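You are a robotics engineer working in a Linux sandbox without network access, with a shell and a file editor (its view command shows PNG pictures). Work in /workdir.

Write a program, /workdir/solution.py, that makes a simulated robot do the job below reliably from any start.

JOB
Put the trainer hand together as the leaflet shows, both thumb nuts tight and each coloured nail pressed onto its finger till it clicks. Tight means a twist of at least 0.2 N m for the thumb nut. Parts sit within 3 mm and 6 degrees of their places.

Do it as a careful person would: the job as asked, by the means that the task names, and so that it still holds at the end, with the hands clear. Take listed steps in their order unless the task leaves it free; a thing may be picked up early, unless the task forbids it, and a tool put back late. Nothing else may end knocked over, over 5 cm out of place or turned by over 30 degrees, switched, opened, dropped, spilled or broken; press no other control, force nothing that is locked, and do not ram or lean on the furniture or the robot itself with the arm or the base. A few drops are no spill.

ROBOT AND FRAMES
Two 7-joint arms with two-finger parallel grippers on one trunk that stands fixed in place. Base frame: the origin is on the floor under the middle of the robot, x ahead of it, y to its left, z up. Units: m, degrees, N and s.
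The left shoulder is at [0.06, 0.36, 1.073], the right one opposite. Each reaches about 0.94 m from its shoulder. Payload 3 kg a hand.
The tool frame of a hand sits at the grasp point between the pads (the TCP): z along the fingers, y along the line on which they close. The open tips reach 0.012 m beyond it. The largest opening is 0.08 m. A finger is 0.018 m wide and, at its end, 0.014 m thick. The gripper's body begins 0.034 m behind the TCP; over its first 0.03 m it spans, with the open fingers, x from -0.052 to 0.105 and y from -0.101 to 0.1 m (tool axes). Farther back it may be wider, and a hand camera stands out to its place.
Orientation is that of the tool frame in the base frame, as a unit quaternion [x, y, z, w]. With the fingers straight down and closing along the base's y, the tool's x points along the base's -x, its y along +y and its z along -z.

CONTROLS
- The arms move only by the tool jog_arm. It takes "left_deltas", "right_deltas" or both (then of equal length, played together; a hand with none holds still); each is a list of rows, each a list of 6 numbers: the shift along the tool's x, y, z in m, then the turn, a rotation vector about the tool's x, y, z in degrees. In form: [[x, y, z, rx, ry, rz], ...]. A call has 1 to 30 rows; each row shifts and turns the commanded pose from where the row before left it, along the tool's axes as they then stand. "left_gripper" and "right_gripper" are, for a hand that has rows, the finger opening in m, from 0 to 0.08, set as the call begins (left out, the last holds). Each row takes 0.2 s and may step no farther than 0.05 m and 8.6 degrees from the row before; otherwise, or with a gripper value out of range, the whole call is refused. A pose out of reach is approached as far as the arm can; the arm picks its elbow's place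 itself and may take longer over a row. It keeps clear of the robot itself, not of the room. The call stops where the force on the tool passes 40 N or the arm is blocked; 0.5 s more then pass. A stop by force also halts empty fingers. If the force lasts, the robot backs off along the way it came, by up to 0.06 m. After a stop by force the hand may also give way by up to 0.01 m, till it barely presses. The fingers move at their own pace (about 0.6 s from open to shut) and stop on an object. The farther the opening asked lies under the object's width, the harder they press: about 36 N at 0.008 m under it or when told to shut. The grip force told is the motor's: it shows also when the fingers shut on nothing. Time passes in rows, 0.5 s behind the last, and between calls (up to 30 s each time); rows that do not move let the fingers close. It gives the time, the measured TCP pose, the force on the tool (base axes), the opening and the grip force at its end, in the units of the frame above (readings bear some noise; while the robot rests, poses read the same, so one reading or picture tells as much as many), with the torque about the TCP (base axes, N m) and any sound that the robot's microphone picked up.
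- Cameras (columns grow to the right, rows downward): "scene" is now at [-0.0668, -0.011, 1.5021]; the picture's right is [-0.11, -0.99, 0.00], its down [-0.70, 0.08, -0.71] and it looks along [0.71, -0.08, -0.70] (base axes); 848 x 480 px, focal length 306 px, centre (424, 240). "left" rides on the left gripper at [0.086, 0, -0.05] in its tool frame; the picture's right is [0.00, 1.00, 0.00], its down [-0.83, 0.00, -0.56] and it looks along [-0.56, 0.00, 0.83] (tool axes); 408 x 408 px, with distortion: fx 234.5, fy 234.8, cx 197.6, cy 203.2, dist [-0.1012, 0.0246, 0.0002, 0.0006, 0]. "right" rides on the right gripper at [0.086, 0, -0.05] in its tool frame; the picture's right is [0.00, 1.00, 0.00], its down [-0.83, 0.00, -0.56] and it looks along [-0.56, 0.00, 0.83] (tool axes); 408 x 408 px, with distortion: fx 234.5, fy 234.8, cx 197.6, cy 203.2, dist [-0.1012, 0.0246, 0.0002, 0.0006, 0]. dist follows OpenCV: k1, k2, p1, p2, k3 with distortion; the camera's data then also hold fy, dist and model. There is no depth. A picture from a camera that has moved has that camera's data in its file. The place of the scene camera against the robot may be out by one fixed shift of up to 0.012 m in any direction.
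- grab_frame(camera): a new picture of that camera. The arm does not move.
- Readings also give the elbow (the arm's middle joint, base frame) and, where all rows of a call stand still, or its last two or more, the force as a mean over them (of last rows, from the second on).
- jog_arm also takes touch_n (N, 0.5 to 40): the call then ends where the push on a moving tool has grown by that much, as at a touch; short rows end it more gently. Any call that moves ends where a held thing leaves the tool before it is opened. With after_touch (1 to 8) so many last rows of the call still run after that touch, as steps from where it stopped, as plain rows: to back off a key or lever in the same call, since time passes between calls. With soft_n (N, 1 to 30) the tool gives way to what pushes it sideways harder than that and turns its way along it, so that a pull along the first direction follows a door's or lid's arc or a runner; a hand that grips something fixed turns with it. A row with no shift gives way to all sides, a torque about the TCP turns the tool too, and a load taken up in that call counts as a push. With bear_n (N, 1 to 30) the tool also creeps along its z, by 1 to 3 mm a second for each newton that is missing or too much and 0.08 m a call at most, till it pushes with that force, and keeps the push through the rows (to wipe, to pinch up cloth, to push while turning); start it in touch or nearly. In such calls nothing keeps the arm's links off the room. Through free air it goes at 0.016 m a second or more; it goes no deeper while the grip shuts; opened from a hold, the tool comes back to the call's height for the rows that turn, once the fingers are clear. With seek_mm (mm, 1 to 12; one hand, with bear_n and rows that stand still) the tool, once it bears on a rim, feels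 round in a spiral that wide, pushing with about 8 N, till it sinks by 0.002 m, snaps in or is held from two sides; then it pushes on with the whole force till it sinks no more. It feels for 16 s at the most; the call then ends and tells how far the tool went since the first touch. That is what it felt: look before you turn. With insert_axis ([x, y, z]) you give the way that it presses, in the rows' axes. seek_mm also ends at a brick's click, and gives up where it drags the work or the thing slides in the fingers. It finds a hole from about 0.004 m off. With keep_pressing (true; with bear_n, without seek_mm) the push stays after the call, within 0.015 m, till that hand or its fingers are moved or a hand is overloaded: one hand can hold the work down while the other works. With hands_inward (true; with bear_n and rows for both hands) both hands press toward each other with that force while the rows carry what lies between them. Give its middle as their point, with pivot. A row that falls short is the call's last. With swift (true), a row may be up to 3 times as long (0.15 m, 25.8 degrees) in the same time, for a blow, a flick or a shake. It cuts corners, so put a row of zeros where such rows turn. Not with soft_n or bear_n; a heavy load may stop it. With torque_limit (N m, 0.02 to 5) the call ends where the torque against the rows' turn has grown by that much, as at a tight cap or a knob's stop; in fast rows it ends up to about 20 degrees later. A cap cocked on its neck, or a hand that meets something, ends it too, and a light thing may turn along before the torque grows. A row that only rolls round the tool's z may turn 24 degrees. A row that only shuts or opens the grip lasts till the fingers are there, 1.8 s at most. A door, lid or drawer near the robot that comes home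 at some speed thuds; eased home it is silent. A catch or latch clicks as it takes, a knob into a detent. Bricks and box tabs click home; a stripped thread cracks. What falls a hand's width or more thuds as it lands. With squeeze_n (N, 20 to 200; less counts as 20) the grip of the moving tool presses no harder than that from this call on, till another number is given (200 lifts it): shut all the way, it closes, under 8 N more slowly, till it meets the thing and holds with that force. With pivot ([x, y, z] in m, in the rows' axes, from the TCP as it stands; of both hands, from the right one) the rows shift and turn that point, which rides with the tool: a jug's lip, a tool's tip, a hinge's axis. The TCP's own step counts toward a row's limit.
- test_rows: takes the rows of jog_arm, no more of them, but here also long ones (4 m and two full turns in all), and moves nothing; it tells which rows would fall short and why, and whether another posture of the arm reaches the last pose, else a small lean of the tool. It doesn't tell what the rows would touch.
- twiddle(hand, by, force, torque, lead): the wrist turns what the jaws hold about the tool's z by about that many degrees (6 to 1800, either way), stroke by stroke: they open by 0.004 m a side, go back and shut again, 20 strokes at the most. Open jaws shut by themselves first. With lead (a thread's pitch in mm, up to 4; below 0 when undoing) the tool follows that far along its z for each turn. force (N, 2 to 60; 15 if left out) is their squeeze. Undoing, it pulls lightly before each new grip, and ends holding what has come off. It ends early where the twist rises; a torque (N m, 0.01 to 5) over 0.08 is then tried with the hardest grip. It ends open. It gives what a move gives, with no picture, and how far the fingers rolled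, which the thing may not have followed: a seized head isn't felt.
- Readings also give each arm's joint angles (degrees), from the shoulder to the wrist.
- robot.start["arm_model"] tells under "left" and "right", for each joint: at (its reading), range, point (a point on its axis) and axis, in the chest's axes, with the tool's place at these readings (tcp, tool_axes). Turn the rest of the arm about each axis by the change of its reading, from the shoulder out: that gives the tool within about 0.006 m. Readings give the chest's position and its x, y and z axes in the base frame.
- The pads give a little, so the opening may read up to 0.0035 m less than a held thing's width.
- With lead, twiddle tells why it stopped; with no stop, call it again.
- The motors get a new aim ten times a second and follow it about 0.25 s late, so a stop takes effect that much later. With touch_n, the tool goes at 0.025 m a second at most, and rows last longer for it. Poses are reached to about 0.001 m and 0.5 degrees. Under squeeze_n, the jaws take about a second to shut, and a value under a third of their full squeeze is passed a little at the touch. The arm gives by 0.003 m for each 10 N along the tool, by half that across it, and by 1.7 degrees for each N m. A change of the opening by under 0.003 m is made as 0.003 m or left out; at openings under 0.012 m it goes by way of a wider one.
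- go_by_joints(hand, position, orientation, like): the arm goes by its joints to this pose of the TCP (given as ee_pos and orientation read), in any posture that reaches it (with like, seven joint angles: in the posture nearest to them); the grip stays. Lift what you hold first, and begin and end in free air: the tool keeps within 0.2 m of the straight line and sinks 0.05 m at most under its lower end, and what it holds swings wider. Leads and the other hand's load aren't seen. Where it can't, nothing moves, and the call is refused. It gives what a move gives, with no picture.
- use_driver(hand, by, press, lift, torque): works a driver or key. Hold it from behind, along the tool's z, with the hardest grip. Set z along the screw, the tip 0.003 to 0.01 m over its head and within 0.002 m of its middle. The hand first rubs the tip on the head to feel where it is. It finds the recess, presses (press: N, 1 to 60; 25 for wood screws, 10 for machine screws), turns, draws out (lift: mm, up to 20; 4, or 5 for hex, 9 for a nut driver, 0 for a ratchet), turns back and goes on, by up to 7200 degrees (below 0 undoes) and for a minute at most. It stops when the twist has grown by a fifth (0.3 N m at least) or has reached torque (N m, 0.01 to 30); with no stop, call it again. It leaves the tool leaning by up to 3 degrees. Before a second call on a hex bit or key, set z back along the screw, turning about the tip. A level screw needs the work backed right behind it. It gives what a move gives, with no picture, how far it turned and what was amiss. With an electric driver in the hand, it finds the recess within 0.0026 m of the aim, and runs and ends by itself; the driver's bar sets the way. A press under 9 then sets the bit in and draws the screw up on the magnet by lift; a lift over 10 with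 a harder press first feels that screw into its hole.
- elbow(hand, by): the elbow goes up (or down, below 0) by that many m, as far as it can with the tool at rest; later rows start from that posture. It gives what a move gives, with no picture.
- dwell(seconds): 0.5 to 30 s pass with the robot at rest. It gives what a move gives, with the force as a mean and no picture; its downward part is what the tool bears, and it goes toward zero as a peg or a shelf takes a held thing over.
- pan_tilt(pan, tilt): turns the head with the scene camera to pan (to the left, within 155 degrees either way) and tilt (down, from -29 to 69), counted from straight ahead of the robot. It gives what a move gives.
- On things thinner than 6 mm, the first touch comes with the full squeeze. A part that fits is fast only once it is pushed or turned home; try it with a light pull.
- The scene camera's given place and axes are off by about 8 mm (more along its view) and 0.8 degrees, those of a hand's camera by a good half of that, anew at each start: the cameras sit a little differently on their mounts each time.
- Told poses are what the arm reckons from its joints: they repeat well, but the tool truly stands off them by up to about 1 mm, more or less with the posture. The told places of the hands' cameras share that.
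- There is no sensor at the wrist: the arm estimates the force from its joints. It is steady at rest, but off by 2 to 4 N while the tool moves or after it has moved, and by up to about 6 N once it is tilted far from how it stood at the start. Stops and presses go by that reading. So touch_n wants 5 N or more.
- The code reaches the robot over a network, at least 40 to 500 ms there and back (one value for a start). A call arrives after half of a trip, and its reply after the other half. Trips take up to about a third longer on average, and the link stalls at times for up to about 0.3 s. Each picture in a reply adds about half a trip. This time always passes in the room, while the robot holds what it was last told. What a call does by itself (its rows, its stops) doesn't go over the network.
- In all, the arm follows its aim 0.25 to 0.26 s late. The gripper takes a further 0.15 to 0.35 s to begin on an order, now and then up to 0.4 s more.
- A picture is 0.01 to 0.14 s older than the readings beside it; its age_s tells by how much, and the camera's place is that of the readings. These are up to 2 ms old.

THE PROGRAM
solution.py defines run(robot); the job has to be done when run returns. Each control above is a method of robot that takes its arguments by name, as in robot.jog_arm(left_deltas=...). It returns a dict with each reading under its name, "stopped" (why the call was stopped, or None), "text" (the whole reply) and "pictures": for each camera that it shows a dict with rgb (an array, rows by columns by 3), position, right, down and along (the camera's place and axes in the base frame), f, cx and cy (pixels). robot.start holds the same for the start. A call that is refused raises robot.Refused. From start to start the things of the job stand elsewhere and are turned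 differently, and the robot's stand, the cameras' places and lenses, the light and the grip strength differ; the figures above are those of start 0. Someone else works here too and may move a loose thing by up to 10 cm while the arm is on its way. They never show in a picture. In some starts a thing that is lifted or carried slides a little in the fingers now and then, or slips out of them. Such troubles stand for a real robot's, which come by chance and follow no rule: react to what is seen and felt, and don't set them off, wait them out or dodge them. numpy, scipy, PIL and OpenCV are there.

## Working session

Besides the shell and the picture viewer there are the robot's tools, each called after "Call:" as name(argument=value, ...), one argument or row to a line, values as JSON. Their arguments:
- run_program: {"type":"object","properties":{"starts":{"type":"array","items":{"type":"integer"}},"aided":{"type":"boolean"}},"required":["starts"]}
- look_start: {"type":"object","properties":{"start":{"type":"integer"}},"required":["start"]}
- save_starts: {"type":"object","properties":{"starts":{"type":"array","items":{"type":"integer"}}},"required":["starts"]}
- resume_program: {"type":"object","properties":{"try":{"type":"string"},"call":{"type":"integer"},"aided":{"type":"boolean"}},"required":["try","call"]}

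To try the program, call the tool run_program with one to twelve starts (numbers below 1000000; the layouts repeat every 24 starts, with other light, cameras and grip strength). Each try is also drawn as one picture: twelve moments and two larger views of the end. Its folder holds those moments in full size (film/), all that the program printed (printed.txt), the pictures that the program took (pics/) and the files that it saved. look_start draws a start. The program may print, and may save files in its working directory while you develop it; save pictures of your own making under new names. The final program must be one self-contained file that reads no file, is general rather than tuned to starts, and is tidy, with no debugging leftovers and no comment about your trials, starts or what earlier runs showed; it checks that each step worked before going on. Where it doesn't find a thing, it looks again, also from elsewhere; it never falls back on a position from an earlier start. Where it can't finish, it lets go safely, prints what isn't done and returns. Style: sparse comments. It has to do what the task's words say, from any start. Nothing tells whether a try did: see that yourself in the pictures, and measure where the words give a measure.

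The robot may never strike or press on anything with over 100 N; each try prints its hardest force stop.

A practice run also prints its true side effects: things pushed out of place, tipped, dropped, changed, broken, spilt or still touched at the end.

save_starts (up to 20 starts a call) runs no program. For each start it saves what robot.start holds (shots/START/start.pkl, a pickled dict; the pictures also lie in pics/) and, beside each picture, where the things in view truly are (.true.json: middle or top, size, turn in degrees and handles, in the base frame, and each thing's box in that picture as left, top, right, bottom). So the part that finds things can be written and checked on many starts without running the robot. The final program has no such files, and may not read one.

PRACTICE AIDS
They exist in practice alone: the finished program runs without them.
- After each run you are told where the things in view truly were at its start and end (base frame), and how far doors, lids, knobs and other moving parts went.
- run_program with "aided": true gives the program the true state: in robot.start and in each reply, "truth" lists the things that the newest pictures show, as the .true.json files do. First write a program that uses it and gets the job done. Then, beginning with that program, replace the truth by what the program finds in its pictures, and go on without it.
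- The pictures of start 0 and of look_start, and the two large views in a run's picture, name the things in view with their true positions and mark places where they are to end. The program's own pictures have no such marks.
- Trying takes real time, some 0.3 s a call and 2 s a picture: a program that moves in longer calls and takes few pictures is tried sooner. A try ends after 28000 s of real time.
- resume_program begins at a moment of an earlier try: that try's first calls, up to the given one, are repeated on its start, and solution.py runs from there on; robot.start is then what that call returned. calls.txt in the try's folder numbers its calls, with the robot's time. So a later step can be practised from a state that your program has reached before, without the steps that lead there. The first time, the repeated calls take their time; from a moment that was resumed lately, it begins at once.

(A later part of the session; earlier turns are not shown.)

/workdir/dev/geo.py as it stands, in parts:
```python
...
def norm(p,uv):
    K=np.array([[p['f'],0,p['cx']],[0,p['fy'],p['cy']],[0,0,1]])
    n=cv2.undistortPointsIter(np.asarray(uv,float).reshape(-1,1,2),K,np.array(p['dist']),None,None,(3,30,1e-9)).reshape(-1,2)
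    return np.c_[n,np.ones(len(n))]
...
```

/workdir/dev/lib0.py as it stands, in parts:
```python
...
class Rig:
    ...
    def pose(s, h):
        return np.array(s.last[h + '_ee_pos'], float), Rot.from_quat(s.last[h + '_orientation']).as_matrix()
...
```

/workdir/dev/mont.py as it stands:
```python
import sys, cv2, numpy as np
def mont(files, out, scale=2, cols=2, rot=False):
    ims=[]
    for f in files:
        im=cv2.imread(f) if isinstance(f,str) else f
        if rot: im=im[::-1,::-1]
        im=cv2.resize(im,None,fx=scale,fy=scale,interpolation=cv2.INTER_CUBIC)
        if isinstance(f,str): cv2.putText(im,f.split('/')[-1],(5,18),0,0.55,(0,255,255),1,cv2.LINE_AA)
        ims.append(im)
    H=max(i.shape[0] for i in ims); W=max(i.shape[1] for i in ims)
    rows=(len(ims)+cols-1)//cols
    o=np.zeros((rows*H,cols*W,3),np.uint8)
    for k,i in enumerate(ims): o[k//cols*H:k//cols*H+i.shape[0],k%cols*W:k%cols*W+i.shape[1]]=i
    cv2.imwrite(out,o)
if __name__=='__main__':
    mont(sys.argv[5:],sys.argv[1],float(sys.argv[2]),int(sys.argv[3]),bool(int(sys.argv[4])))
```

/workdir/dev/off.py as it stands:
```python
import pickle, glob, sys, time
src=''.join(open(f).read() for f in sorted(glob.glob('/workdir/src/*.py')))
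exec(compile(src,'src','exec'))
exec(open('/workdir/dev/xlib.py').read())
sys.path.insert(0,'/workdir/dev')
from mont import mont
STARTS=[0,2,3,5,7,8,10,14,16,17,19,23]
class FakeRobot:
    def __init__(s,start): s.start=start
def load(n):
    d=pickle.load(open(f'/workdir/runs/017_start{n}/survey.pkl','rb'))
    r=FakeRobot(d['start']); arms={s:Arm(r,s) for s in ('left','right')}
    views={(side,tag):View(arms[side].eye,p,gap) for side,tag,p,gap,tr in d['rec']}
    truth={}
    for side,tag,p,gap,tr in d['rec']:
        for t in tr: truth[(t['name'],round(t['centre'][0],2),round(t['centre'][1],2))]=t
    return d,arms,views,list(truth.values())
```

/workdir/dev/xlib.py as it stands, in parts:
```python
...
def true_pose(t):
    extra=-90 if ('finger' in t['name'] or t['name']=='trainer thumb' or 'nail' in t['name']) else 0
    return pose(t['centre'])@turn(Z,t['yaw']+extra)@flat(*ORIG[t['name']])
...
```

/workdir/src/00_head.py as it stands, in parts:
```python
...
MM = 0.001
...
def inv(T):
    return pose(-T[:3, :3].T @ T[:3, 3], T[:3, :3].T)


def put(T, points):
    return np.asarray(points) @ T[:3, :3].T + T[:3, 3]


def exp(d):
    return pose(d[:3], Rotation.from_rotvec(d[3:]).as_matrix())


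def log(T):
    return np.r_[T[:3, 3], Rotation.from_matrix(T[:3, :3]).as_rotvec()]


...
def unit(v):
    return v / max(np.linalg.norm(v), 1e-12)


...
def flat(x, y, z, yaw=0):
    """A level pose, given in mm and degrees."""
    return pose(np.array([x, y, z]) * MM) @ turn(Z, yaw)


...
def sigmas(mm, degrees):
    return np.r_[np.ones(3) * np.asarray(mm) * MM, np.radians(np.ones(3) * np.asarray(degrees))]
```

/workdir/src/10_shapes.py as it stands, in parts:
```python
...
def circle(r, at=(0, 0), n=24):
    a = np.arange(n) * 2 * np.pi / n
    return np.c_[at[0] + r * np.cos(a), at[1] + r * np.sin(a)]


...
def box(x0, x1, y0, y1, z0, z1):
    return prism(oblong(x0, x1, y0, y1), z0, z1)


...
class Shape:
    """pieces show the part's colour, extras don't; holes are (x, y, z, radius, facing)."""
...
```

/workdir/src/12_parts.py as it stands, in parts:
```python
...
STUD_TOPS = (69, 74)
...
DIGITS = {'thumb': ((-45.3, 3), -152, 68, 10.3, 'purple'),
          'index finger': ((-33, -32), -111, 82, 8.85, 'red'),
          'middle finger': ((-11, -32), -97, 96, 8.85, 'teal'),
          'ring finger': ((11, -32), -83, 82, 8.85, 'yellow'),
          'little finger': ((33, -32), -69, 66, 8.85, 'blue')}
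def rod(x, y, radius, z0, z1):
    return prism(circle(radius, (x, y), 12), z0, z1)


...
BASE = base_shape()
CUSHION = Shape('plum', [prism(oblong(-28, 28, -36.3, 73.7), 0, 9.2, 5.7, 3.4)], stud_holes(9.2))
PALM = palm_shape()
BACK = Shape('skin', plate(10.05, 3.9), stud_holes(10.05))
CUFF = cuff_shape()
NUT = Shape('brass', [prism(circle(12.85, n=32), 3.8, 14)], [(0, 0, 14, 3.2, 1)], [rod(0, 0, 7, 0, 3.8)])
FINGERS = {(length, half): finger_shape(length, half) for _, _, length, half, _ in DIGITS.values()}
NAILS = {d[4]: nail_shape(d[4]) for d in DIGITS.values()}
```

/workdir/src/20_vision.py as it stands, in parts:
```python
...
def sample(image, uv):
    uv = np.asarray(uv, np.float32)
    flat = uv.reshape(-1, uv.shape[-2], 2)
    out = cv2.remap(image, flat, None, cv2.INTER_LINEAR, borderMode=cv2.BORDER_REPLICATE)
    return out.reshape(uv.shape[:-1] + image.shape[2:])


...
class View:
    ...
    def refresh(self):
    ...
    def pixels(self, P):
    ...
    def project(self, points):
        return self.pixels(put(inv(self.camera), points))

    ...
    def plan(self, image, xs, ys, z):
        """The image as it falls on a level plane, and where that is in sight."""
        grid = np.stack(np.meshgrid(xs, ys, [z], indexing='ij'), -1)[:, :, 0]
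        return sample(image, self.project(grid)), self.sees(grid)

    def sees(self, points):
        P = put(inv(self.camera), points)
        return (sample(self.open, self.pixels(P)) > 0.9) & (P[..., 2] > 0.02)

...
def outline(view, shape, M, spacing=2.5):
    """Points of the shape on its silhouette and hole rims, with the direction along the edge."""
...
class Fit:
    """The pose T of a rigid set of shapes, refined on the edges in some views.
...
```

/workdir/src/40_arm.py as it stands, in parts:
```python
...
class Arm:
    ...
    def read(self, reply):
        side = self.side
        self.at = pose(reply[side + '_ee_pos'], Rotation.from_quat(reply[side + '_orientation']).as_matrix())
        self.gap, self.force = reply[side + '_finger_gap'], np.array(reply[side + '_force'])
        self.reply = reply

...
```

```bash
cd /workdir; sed -i 's/^CUSHION_Z, PALM_Z, FINGER_Z, BACK_Z, CUFF_Z = .*/CUSHION_Z, PALM_Z, FINGER_Z, BACK_Z, CUFF_Z = 14, 23.7, 33.8, 45, 55.2/' src/12_parts.py
cat >> dev/off.py <<'EOF'
def balance(eye, views, z=.74):
    p=[]
    for v in views:
        im,ok=v.plan(v.raw.astype(np.float32),np.arange(.58,.95,.004),np.arange(-.3,.3,.004),z); p.append(im[ok])
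    q=np.log(np.vstack(p)+5); uv=q-q[:,1:2]
    g=np.median(uv,0)
    for r in (.15,.08,.05,.04): g=np.median(uv[np.linalg.norm(uv-g,axis=1)<r],0)
    eye.white=np.exp(g).astype(np.float32)
def draw(v,things,scale=3,crop=True,held=False,pad=25):
    im=cv2.resize(np.clip(v.rgb,0,255).astype(np.uint8)[...,::-1].copy(),None,fx=scale,fy=scale,interpolation=cv2.INTER_CUBIC); allp=[]
    for shape,T,*col in things:
        M=inv(v.eye.on_tool@v.eye.mount if held else v.camera)@T
        p,_,rim=outline(v,shape,M,1.5)
        if not len(p): continue
        uv=v.pixels(put(M,p)); allp.append(uv)
        for q in uv: cv2.circle(im,tuple(np.round(((q+.5)*scale-.5)*8).astype(int).tolist()),5,col[0] if col else (0,255,0),-1,cv2.LINE_AA,3)
    if crop and allp:
        a=np.vstack(allp); lo=np.clip(a.min(0)-pad,0,400).astype(int)*scale; hi=np.clip(a.max(0)+pad,8,408).astype(int)*scale
        im=im[lo[1]:max(hi[1],lo[1]+9),lo[0]:max(hi[0],lo[0]+9)]
    return im
def err(T,Tt):
    d=log(inv(Tt)@T); return np.round(np.r_[(T[:3,3]-Tt[:3,3])/MM,np.degrees(d[3:])],1)
np.set_printoptions(suppress=True,linewidth=200)
EOF
cat > dev/t1.py <<'EOF'
exec(open('/workdir/dev/off.py').read())
for n in STARTS:
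    d,arms,views,truth=load(n)
    B=true_pose([t for t in truth if t['name']=='trainer hand base'][0])
    ims=[]
    for side in ('left','right'):
        eye=arms[side].eye; vs=[v for (s,t),v in views.items() if s==side]
        balance(eye,[views[side,'A']])
        for v in vs: v.refresh()
        cs=[v for (s,t),v in views.items() if s==side and t[0] in 'cA']
        t0=time.time()
        f=Fit([(BASE,np.eye(4))],B,cs,sigmas((20,20,.3),(.1,.1,10)),(14,10,7,5,3,2,1.5,1.2),mounts=True)
        m=log(eye.mount)
        print(n,side,err(f.T,B),'score %.2f %d'%(f.score,f.count),'mount',np.round(m[:3]/MM,1),np.round(np.degrees(m[3:]),2),'slack',np.round(np.abs(f.slack[:,:3]).max()/MM,2),'%.1fs'%(time.time()-t0))
        ims+=[draw(v,[(BASE,f.T)]) for v in cs[1:]]
    mont(ims,f'/workdir/tmp/cal{n}.png',.7,4)
EOF
python3 dev/t1.py
```

```text
0 left [ 0.2  0.9 -0.  -0.   0.   0.5] score 0.79 1463 mount [ 2.3  3.7 -9. ] [ 0.21 -0.28 -0.74] slack 0.19 0.2s
0 right [ 0.6  0.4 -0.1 -0.1 -0.   0.1] score 0.76 1492 mount [1.5 3.2 1.5] [ 0.08  0.34 -0.14] slack 0.27 0.2s
2 left [ 1.2  1.5 -0.  -0.  -0.   0.8] score 0.82 1531 mount [-1.   1.2  2. ] [-0.31  0.02 -0.19] slack 0.14 0.2s
2 right [ 1.   0.5 -0.  -0.  -0.1  0.1] score 0.83 1556 mount [ 0.6 -2.4  6.5] [-0.6  -0.15 -0.27] slack 0.27 0.2s
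3 left [ 1.7 -0.2  0.   0.   0.   0.3] score 0.66 1489 mount [-2.1 -1.4 -6.1] [0.75 0.4  0.71] slack 0.15 0.2s
3 right [ 2.1  1.1  0.  -0.  -0.   0.7] score 0.79 1595 mount [ 2.9 -0.8  9. ] [ 0.42  0.1  -0.05] slack 0.28 0.2s
5 left [ 0.3  0.6 -0.  -0.  -0.  -0. ] score 0.80 1548 mount [-2.  -1.5  4.9] [-0.15  0.03  0.08] slack 0.27 0.2s
5 right [ 0.5  0.5 -0.  -0.  -0.1 -0.2] score 0.80 1470 mount [-0.9 -3.1 -7.5] [-0.26 -0.39  0.1 ] slack 0.16 0.2s
7 left [ 1.1 -0.2  0.  -0.  -0.   0.4] score 0.72 1547 mount [-4.9 -7.3  4.5] [0.16 0.4  0.19] slack 0.25 0.2s
7 right [ 0.5  0.5 -0.  -0.  -0.1  0.6] score 0.82 1531 mount [5.2 2.4 2.9] [-0.39  0.2  -0.23] slack 0.28 0.2s
8 left [ 1.3  0.8 -0.  -0.   0.  -0. ] score 0.72 1529 mount [ 1.7 -2.7  3.1] [0.02 0.33 0.36] slack 0.19 0.2s
8 right [ 1.9  0.7 -0.  -0.  -0.1 -0.2] score 0.76 1487 mount [ 0.4  0.5 -5.6] [ 0.21 -0.27 -0.31] slack 0.3 0.2s
10 left [ 1.1  1.2 -0.  -0.  -0.   0.3] score 0.83 1518 mount [-1.5  1.1 -0.1] [ 0.24  0.52 -0.01] slack 0.29 0.2s
10 right [ 0.2  1.2  0.  -0.  -0.   0.2] score 0.75 1584 mount [-2.7 -6.8  8.4] [ 0.39  0.2  -0.43] slack 0.29 0.2s
14 left [ 1.4  0.2 -0.  -0.  -0.   0.7] score 0.82 1506 mount [-2.7 -8.9 -4. ] [-0.05  0.45  0.32] slack 0.16 0.2s
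14 right [ 0.8  0.4 -0.  -0.  -0.   0.4] score 0.74 1448 mount [ 1.4 -1.9 -8. ] [ 0.65 -0.38 -0.18] slack 0.26 0.2s
16 left [ 1.2  0.6 -0.  -0.  -0.   0.8] score 0.78 1494 mount [-0.1 -2.3 -4. ] [-0.21  0.73  0.38] slack 0.4 0.2s
16 right [ 0.9  0.5  0.  -0.  -0.   0.4] score 0.79 1532 mount [ 4.2 -1.5  1.8] [0.03 0.08 0.37] slack 0.26 0.2s
17 left [-1.2 -1.1 -0.  -0.   0.   0.2] score 0.78 1509 mount [ 0.6 -4.5 -2.4] [-0.01  0.73 -0.57] slack 0.19 0.2s
17 right [-0.6 -0.6  0.   0.  -0.1 -0.3] score 0.84 1581 mount [ 3.5  1.9 -2.5] [ 0.01 -0.64 -0.09] slack 0.2 0.2s
19 left [ 0.5  0.9  0.   0.  -0.   0. ] score 0.81 1581 mount [ 0.8 -5.4  6. ] [-0.14  0.15  0.34] slack 0.3 0.2s
19 right [ 0.1  0.9 -0.  -0.  -0.1  0.3] score 0.79 1519 mount [0.6 5.9 4.8] [ 0.3  -0.01  0.1 ] slack 0.24 0.2s
23 left [ 1.  -0.6 -0.  -0.  -0.   0.7] score 0.81 1437 mount [ 0.3  3.9 -7.1] [-0.28 -0.18 -0.31] slack 0.25 0.2s
23 right [ 1.1 -1.9  0.   0.1  0.   0.9] score 0.82 1542 mount [ 0.9 -0.4  0.9] [-0.88  0.09 -0.51] slack 0.25 0.2s
```

```bash
cd /workdir; cat > dev/t2.py <<'EOF'
exec(open('/workdir/dev/off.py').read())
STUDS=Shape('skin',[rod(0,y,2.9,14,top) for y,top in zip((0,56),STUD_TOPS)]); PL=Shape('skin',[box(-112.5,87.5,-141,79,2,14)])
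n=int(sys.argv[1])
d,arms,views,truth=load(n)
B=true_pose([t for t in truth if t['name']=='trainer hand base'][0])
ims=[]
for side in ('left','right'):
    eye=arms[side].eye; vs=[v for (s,t),v in views.items() if s==side]
    balance(eye,[views[side,'A']])
    for v in vs: v.refresh()
    cs=[v for (s,t),v in views.items() if s==side and t[0] in 'cA']
    f=Fit([(BASE,np.eye(4))],B,cs,sigmas((20,20,.3),(.1,.1,10)),(14,10,7,5,3,2,1.5,1.2),mounts=True)
    ims+=[draw(v,[(BASE,f.T),(STUDS,f.T,(0,0,255)),(PL,f.T,(255,0,0))],scale=3,pad=0) for v in cs[2:4]]
mont(ims,f'/workdir/tmp/a.png',.85,2)
EOF
python3 dev/t2.py 2
```

```text
(no output)
```

View /workdir/tmp/a.png

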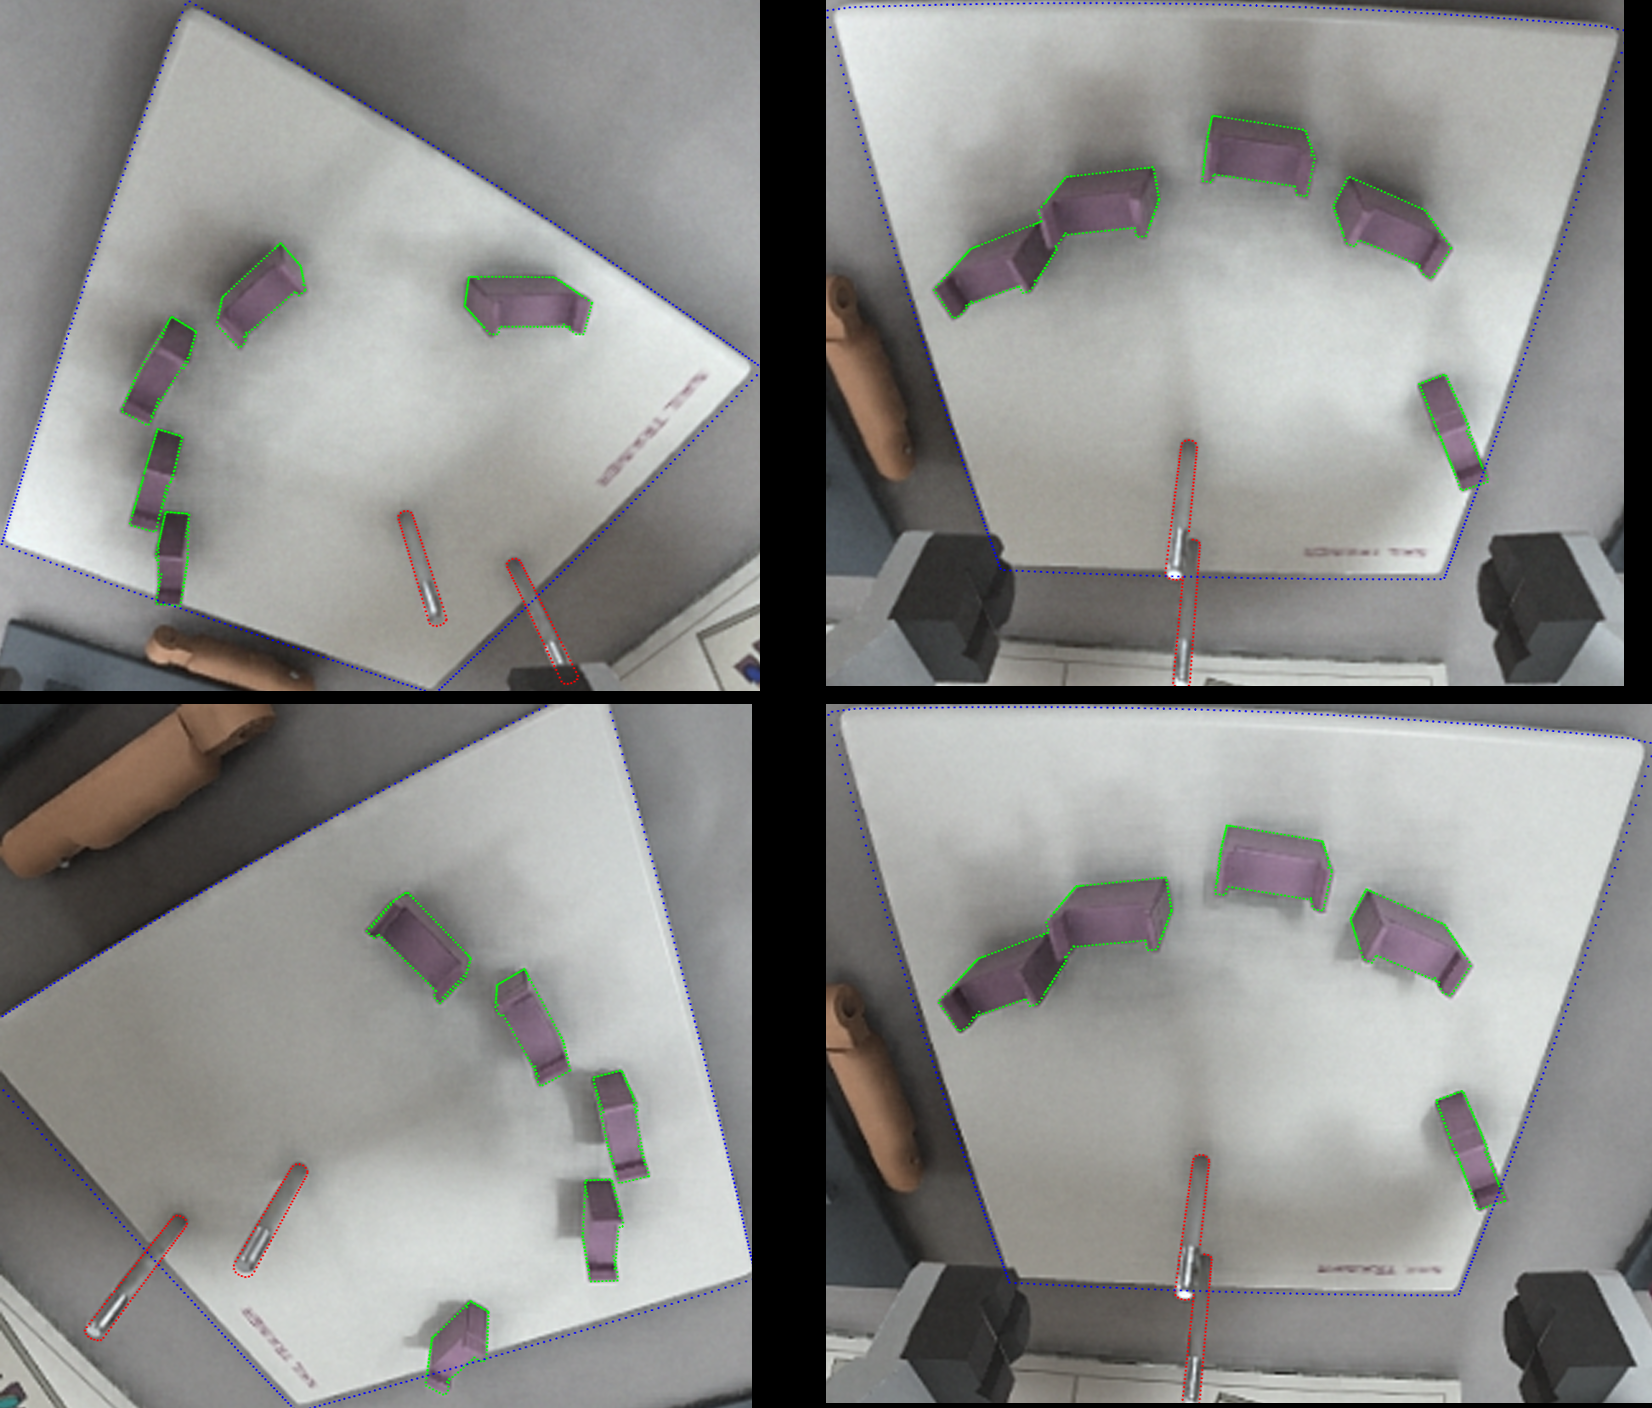

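```bash
cd /workdir; cat >> dev/off.py <<'EOF'
def calibrated(n):
    d,arms,views,truth=load(n)
    B=true_pose([t for t in truth if t['name']=='trainer hand base'][0]); fits={}
    for side in ('left','right'):
        eye=arms[side].eye; vs=[v for (s,t),v in views.items() if s==side]
        balance(eye,[views[side,'A']])
        for v in vs: v.refresh()
        cs=[v for (s,t),v in views.items() if s==side and t[0] in 'cA']
        fits[side]=Fit([(BASE,np.eye(4))],B,cs,sigmas((20,20,.3),(.1,.1,10)),(14,10,7,5,3,2,1.5,1.2),mounts=True); fits[side].views=cs
        for v in vs: v.refresh()
    return d,arms,views,truth,fits,B
EOF
cat > dev/t3.py <<'EOF'
exec(open('/workdir/dev/off.py').read())
rows={0:[],56:[]}; cr={k:[] for k in range(5)}; cen=[]
for n in STARTS:
    d,arms,views,truth,fits,B=calibrated(n)
    for side,f in fits.items():
        cen.append(log(inv(f.T)@B))
        for y in (0,56):
            A=[];b=[]
            for v in f.views[1:]:
                c=inv(f.T)@v.camera; ray=unit((np.array([0,y*MM,0])-c[:3,3])*(1,1,0)); side_=np.cross(Z,ray)
                s=np.arange(-7,7.01,.25)*MM; zs=np.arange(17,28,1)*MM
                P=put(f.T,np.array([0,y*MM,0])+s[None,:,None]*side_+zs[:,None,None]*Z)
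                if not v.sees(P).all(): continue
                pr=sample(v.rgb,v.project(P)).mean((0,2)); bg=np.linspace(pr[:5].mean(),pr[-5:].mean(),len(s))
                if abs(bg[0]/bg[-1]-1)>.1 or pr.min()>.8*bg.mean(): continue
                g=np.gradient(pr); l=np.clip(-g*(s<-1.5*MM),0,None)**2; r=np.clip(g*(s>1.5*MM),0,None)**2
                A.append(side_[:2]); b.append(((l@s)/l.sum()+(r@s)/r.sum())/2/MM)
            if len(A)>=3: rows[y].append(np.linalg.lstsq(np.array(A),np.array(b),rcond=None)[0])
        for k,(pin,ang,L,half,_) in enumerate(DIGITS.values()):
            F=flat(*pin,0,ang)@flat(L-18,0,0); S=Shape('cradle',[put(inv(F),p.corners)/MM for p in BASE.pieces[3*k:3*k+3]]); O=Shape('cradle',[p.corners/MM for i,p in enumerate(BASE.pieces) if i//3!=k])
            g=Fit([(S,np.eye(4))],f.T@F,f.views[1:],sigmas((2,2,2),(.01,.01,5)),(2,1.5,1.2),others=[(O,f.T)])
            e=log(inv(f.T@F)@g.T); cr[k].append(np.r_[e[:3]/MM,np.degrees(e[5]),g.score])
for y in rows: print('stud',y,len(rows[y]),np.mean(rows[y],0).round(2),np.std(rows[y],0).round(2))
for k in cr: print('cradle',k,np.mean(cr[k],0).round(2),np.std(cr[k],0).round(2))
cen=np.array(cen); print('truth in fit frame',(cen[:,:3].mean(0)/MM).round(2),(cen[:,:3].std(0)/MM).round(2),np.degrees(cen[:,5]).mean().round(2),np.degrees(cen[:,5]).std().round(2))
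EOF
python3 dev/t3.py
```

```text
stud 0 9 [0.09 0.05] [0.27 0.16]
stud 56 11 [0.16 0.32] [0.17 0.25]
cradle 0 [-0.    0.17  0.1   1.89  0.86] [0.06 0.09 0.19 0.24 0.04]
cradle 1 [-0.11 -0.16  0.01 -0.08  0.81] [0.07 0.1  0.13 0.36 0.05]
cradle 2 [-0.1  -0.07  0.1   0.07  0.8 ] [0.06 0.08 0.15 0.44 0.05]
cradle 3 [-0.06  0.   -0.02 -0.02  0.79] [0.07 0.07 0.13 0.44 0.05]
cradle 4 [ 0.01  0.14 -0.03 -0.27  0.81] [0.06 0.09 0.18 0.29 0.06]
truth in fit frame [ 0.55 -1.02  0.01] [0.49 0.54 0.02] -0.32 0.34
```

```bash
cd /workdir; cat >> dev/off.py <<'EOF'
SH={'hand cushion':CUSHION,'trainer palm':PALM,'trainer hand back':BACK,'wrist cuff':CUFF,'thumb nut':NUT,'trainer thumb':FINGERS[68,10.3],'trainer medium finger':FINGERS[82,8.85],'trainer long finger':FINGERS[96,8.85],'trainer short finger':FINGERS[66,8.85]}
for c in NAILS: SH[c+' trainer nail']=NAILS[c]
def parts_of(truth):
    out=[]
    for t in truth:
        if t['name'] in SH and not any(o['name']==t['name'] and np.linalg.norm(np.subtract(o['centre'],t['centre']))<.012 for o in out): out.append(t)
    return out
EOF
cat > dev/t4.py <<'EOF'
exec(open('/workdir/dev/off.py').read())
import collections
E=collections.defaultdict(list)
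for n in STARTS:
    d,arms,views,truth,fits,B=calibrated(n)
    ps=parts_of(truth)
    for t in ps:
        if t['tilt']>1: continue
        side='left' if t['centre'][1]>0 else 'right'; vs=[views[side,k] for k in 'BCD']; T=true_pose(t); S=SH[t['name']]
        f=Fit([(S,np.eye(4))],T,vs,sigmas((8,8,8),(4,4,10)),(5,3,2,1.5),others=[(SH[o['name']],true_pose(o)) for o in ps if o is not t and o['tilt']<20])
        e=log(inv(T@pose(S.centre))@f.T@pose(S.centre)); E[t['name']].append(np.r_[e[:3]/MM,np.degrees(e[3:]),f.score,f.count])
for k,a in E.items(): print('%-22s'%k,len(a),np.mean(a,0).round(2),np.std(a,0).round(2)[:7],np.min(a,0)[6].round(2))
EOF
python3 dev/t4.py
```

```text
hand cushion           12 [ -0.09  -0.35   0.64   0.03   1.3    0.15   0.64 368.92] [0.4  0.67 0.77 0.15 0.66 0.28 0.02] 0.59
trainer palm           12 [ -0.5   -0.03  -0.19  -0.22   0.32   0.1    0.61 479.92] [0.54 0.58 0.55 0.2  0.18 0.33 0.03] 0.57
trainer hand back      12 [ -0.52  -0.04   0.57  -0.09  -0.01   0.08   0.66 433.08] [0.64 0.62 0.39 0.1  0.15 0.29 0.03] 0.58
trainer thumb          10 [ -0.02   0.25   1.35  -0.51   2.41  -0.27   0.7  273.2 ] [0.83 0.76 1.05 1.01 2.31 0.49 0.02] 0.66
trainer long finger    9 [  0.02   0.25   0.19   0.29   1.01  -0.17   0.76 355.  ] [0.77 0.63 0.68 1.   1.08 0.42 0.02] 0.72
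trainer medium finger  16 [  0.07   0.13   0.21  -0.09   1.85  -0.41   0.71 320.94] [0.67 0.88 1.26 1.67 1.61 0.86 0.04] 0.6
trainer short finger   8 [  0.06   0.14   0.52   0.12   0.43  -0.14   0.71 268.12] [0.84 0.56 0.88 0.89 0.5  0.38 0.01] 0.69
thumb nut              21 [  0.22  -0.1   -0.1    0.32  -0.08   0.25   0.46 145.67] [0.67 0.57 2.07 1.64 2.15 3.73 0.04] 0.38
purple trainer nail    12 [ 0.14 -0.01  0.97  0.2   0.6  -0.46  0.95 90.83] [0.76 0.8  0.65 0.36 0.45 0.47 0.02] 0.89
red trainer nail       12 [ 0.11  0.21  0.84 -0.45  0.23 -0.97  0.93 84.08] [0.96 0.72 0.85 0.39 0.22 0.44 0.02] 0.88
teal trainer nail      12 [ 0.23 -0.27  0.96  0.95  1.11 -0.59  0.95 85.58] [0.75 0.84 0.82 0.58 0.59 0.59 0.01] 0.93
yellow trainer nail    12 [ 0.12 -0.19  0.89  0.34  1.16 -0.51  0.96 90.92] [0.79 0.73 0.69 0.26 0.44 0.47 0.02] 0.94
blue trainer nail      4 [ 0.57 -0.29  1.02 -0.36  0.2  -1.13  0.94 87.75] [0.25 0.44 0.38 0.63 0.4  0.26 0.02] 0.92
wrist cuff             5 [  0.14  -0.1    0.11  -0.09   0.1   -0.21   0.74 341.4 ] [0.41 0.63 0.34 0.39 1.1  0.24 0.02] 0.71
```

```bash
cd /workdir; cat > dev/t5.py <<'EOF'
exec(open('/workdir/dev/off.py').read())
n=int(sys.argv[1]); names=sys.argv[2].split(',')
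d,arms,views,truth,fits,B=calibrated(n); ps=parts_of(truth); ims=[]
PINS=Shape('skin',[rod(*d[0],2.5,10,19.5) for d in DIGITS.values()])
for t in ps:
    if t['tilt']>1 or not any(k in t['name'] for k in names): continue
    side='left' if t['centre'][1]>0 else 'right'; vs=[views[side,k] for k in 'BCD']; T=true_pose(t); S=SH[t['name']]
    f=Fit([(S,np.eye(4))],T,vs,sigmas((8,8,8),(4,4,10)),(5,3,2,1.5),others=[(SH[o['name']],true_pose(o)) for o in ps if o is not t and o['tilt']<20])
    for v in vs:
        im=draw(v,[(S,f.T)]+([(PINS,f.T,(0,0,255))] if S is PALM else []),scale=8,pad=6); k=400/max(im.shape[:2]); ims.append(cv2.resize(im,None,fx=k,fy=k,interpolation=cv2.INTER_AREA))
mont(ims[:12],'/workdir/tmp/a.png',1,3)
EOF
python3 dev/t5.py 17 cushion,palm,nut
```

```text
(no output)
```

View /workdir/tmp/a.png

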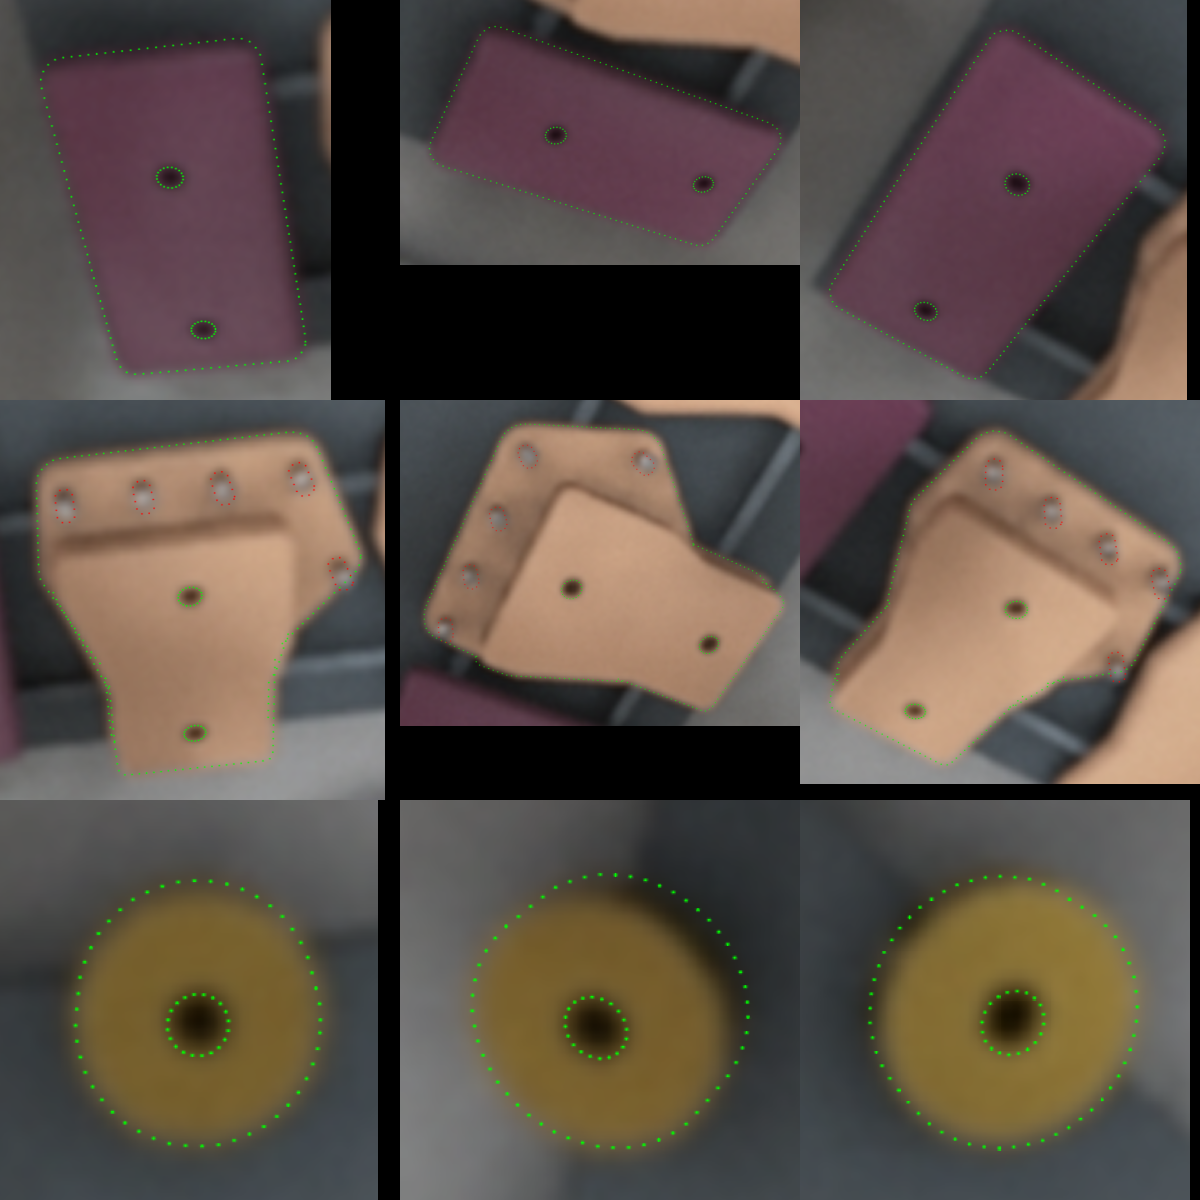

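```bash
cd /workdir; python3 - <<'EOF'
exec(open('/workdir/dev/off.py').read())
ims=[]
for n,tl in ((2,90),(3,90),(16,179),(19,179),(5,18),(17,0)):
    d,arms,views,truth,fits,B=calibrated(n)
    ts=[t for t in parts_of(truth) if t['tilt']>12]
    print(n,[(t['name'],t['centre'],t['yaw'],t['tilt'],t['foot_top_z']) for t in ts])
    for t in ts:
        if 'nut' in t['name'] and n!=16: continue
        side='left' if t['centre'][1]>0 else 'right'
        for k in 'BCD':
            v=views[side,k]; u=v.project(np.array(t['centre']))
            ims.append(cv2.resize(cv2.getRectSubPix(np.clip(v.rgb,0,255).astype(np.uint8),(100,100),tuple(map(float,u)))[::-1,::-1,::-1],None,fx=2.6,fy=2.6,interpolation=cv2.INTER_CUBIC))
mont(ims,'/workdir/tmp/a.png',1,6)
EOF
```

```text
2 [('trainer medium finger', [0.777, -0.152, 0.749], 178.0, 90, [0.74, 0.758])]
3 [('trainer medium finger', [0.644, -0.395, 0.749], -85.0, 90, [0.74, 0.758])]
16 [('trainer medium finger', [0.728, -0.138, 0.747], -94.0, 179, [0.739, 0.755]), ('thumb nut', [0.666, 0.398, 0.75], 154.0, 37, [0.734, 0.766])]
19 [('wrist cuff', [0.619, 0.17, 0.75], -94.0, 180, [0.74, 0.761]), ('trainer long finger', [0.626, -0.396, 0.747], -1.0, 180, [0.739, 0.755])]
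5 [('trainer thumb', [0.798, -0.416, 0.761], -26.0, 18, [0.746, 0.776])]
17 [('trainer thumb', [0.782, -0.25, 0.758], -178.0, 32, [0.746, 0.77]), ('thumb nut', [0.665, 0.252, 0.749], -175.0, 14, [0.739, 0.759])]
```

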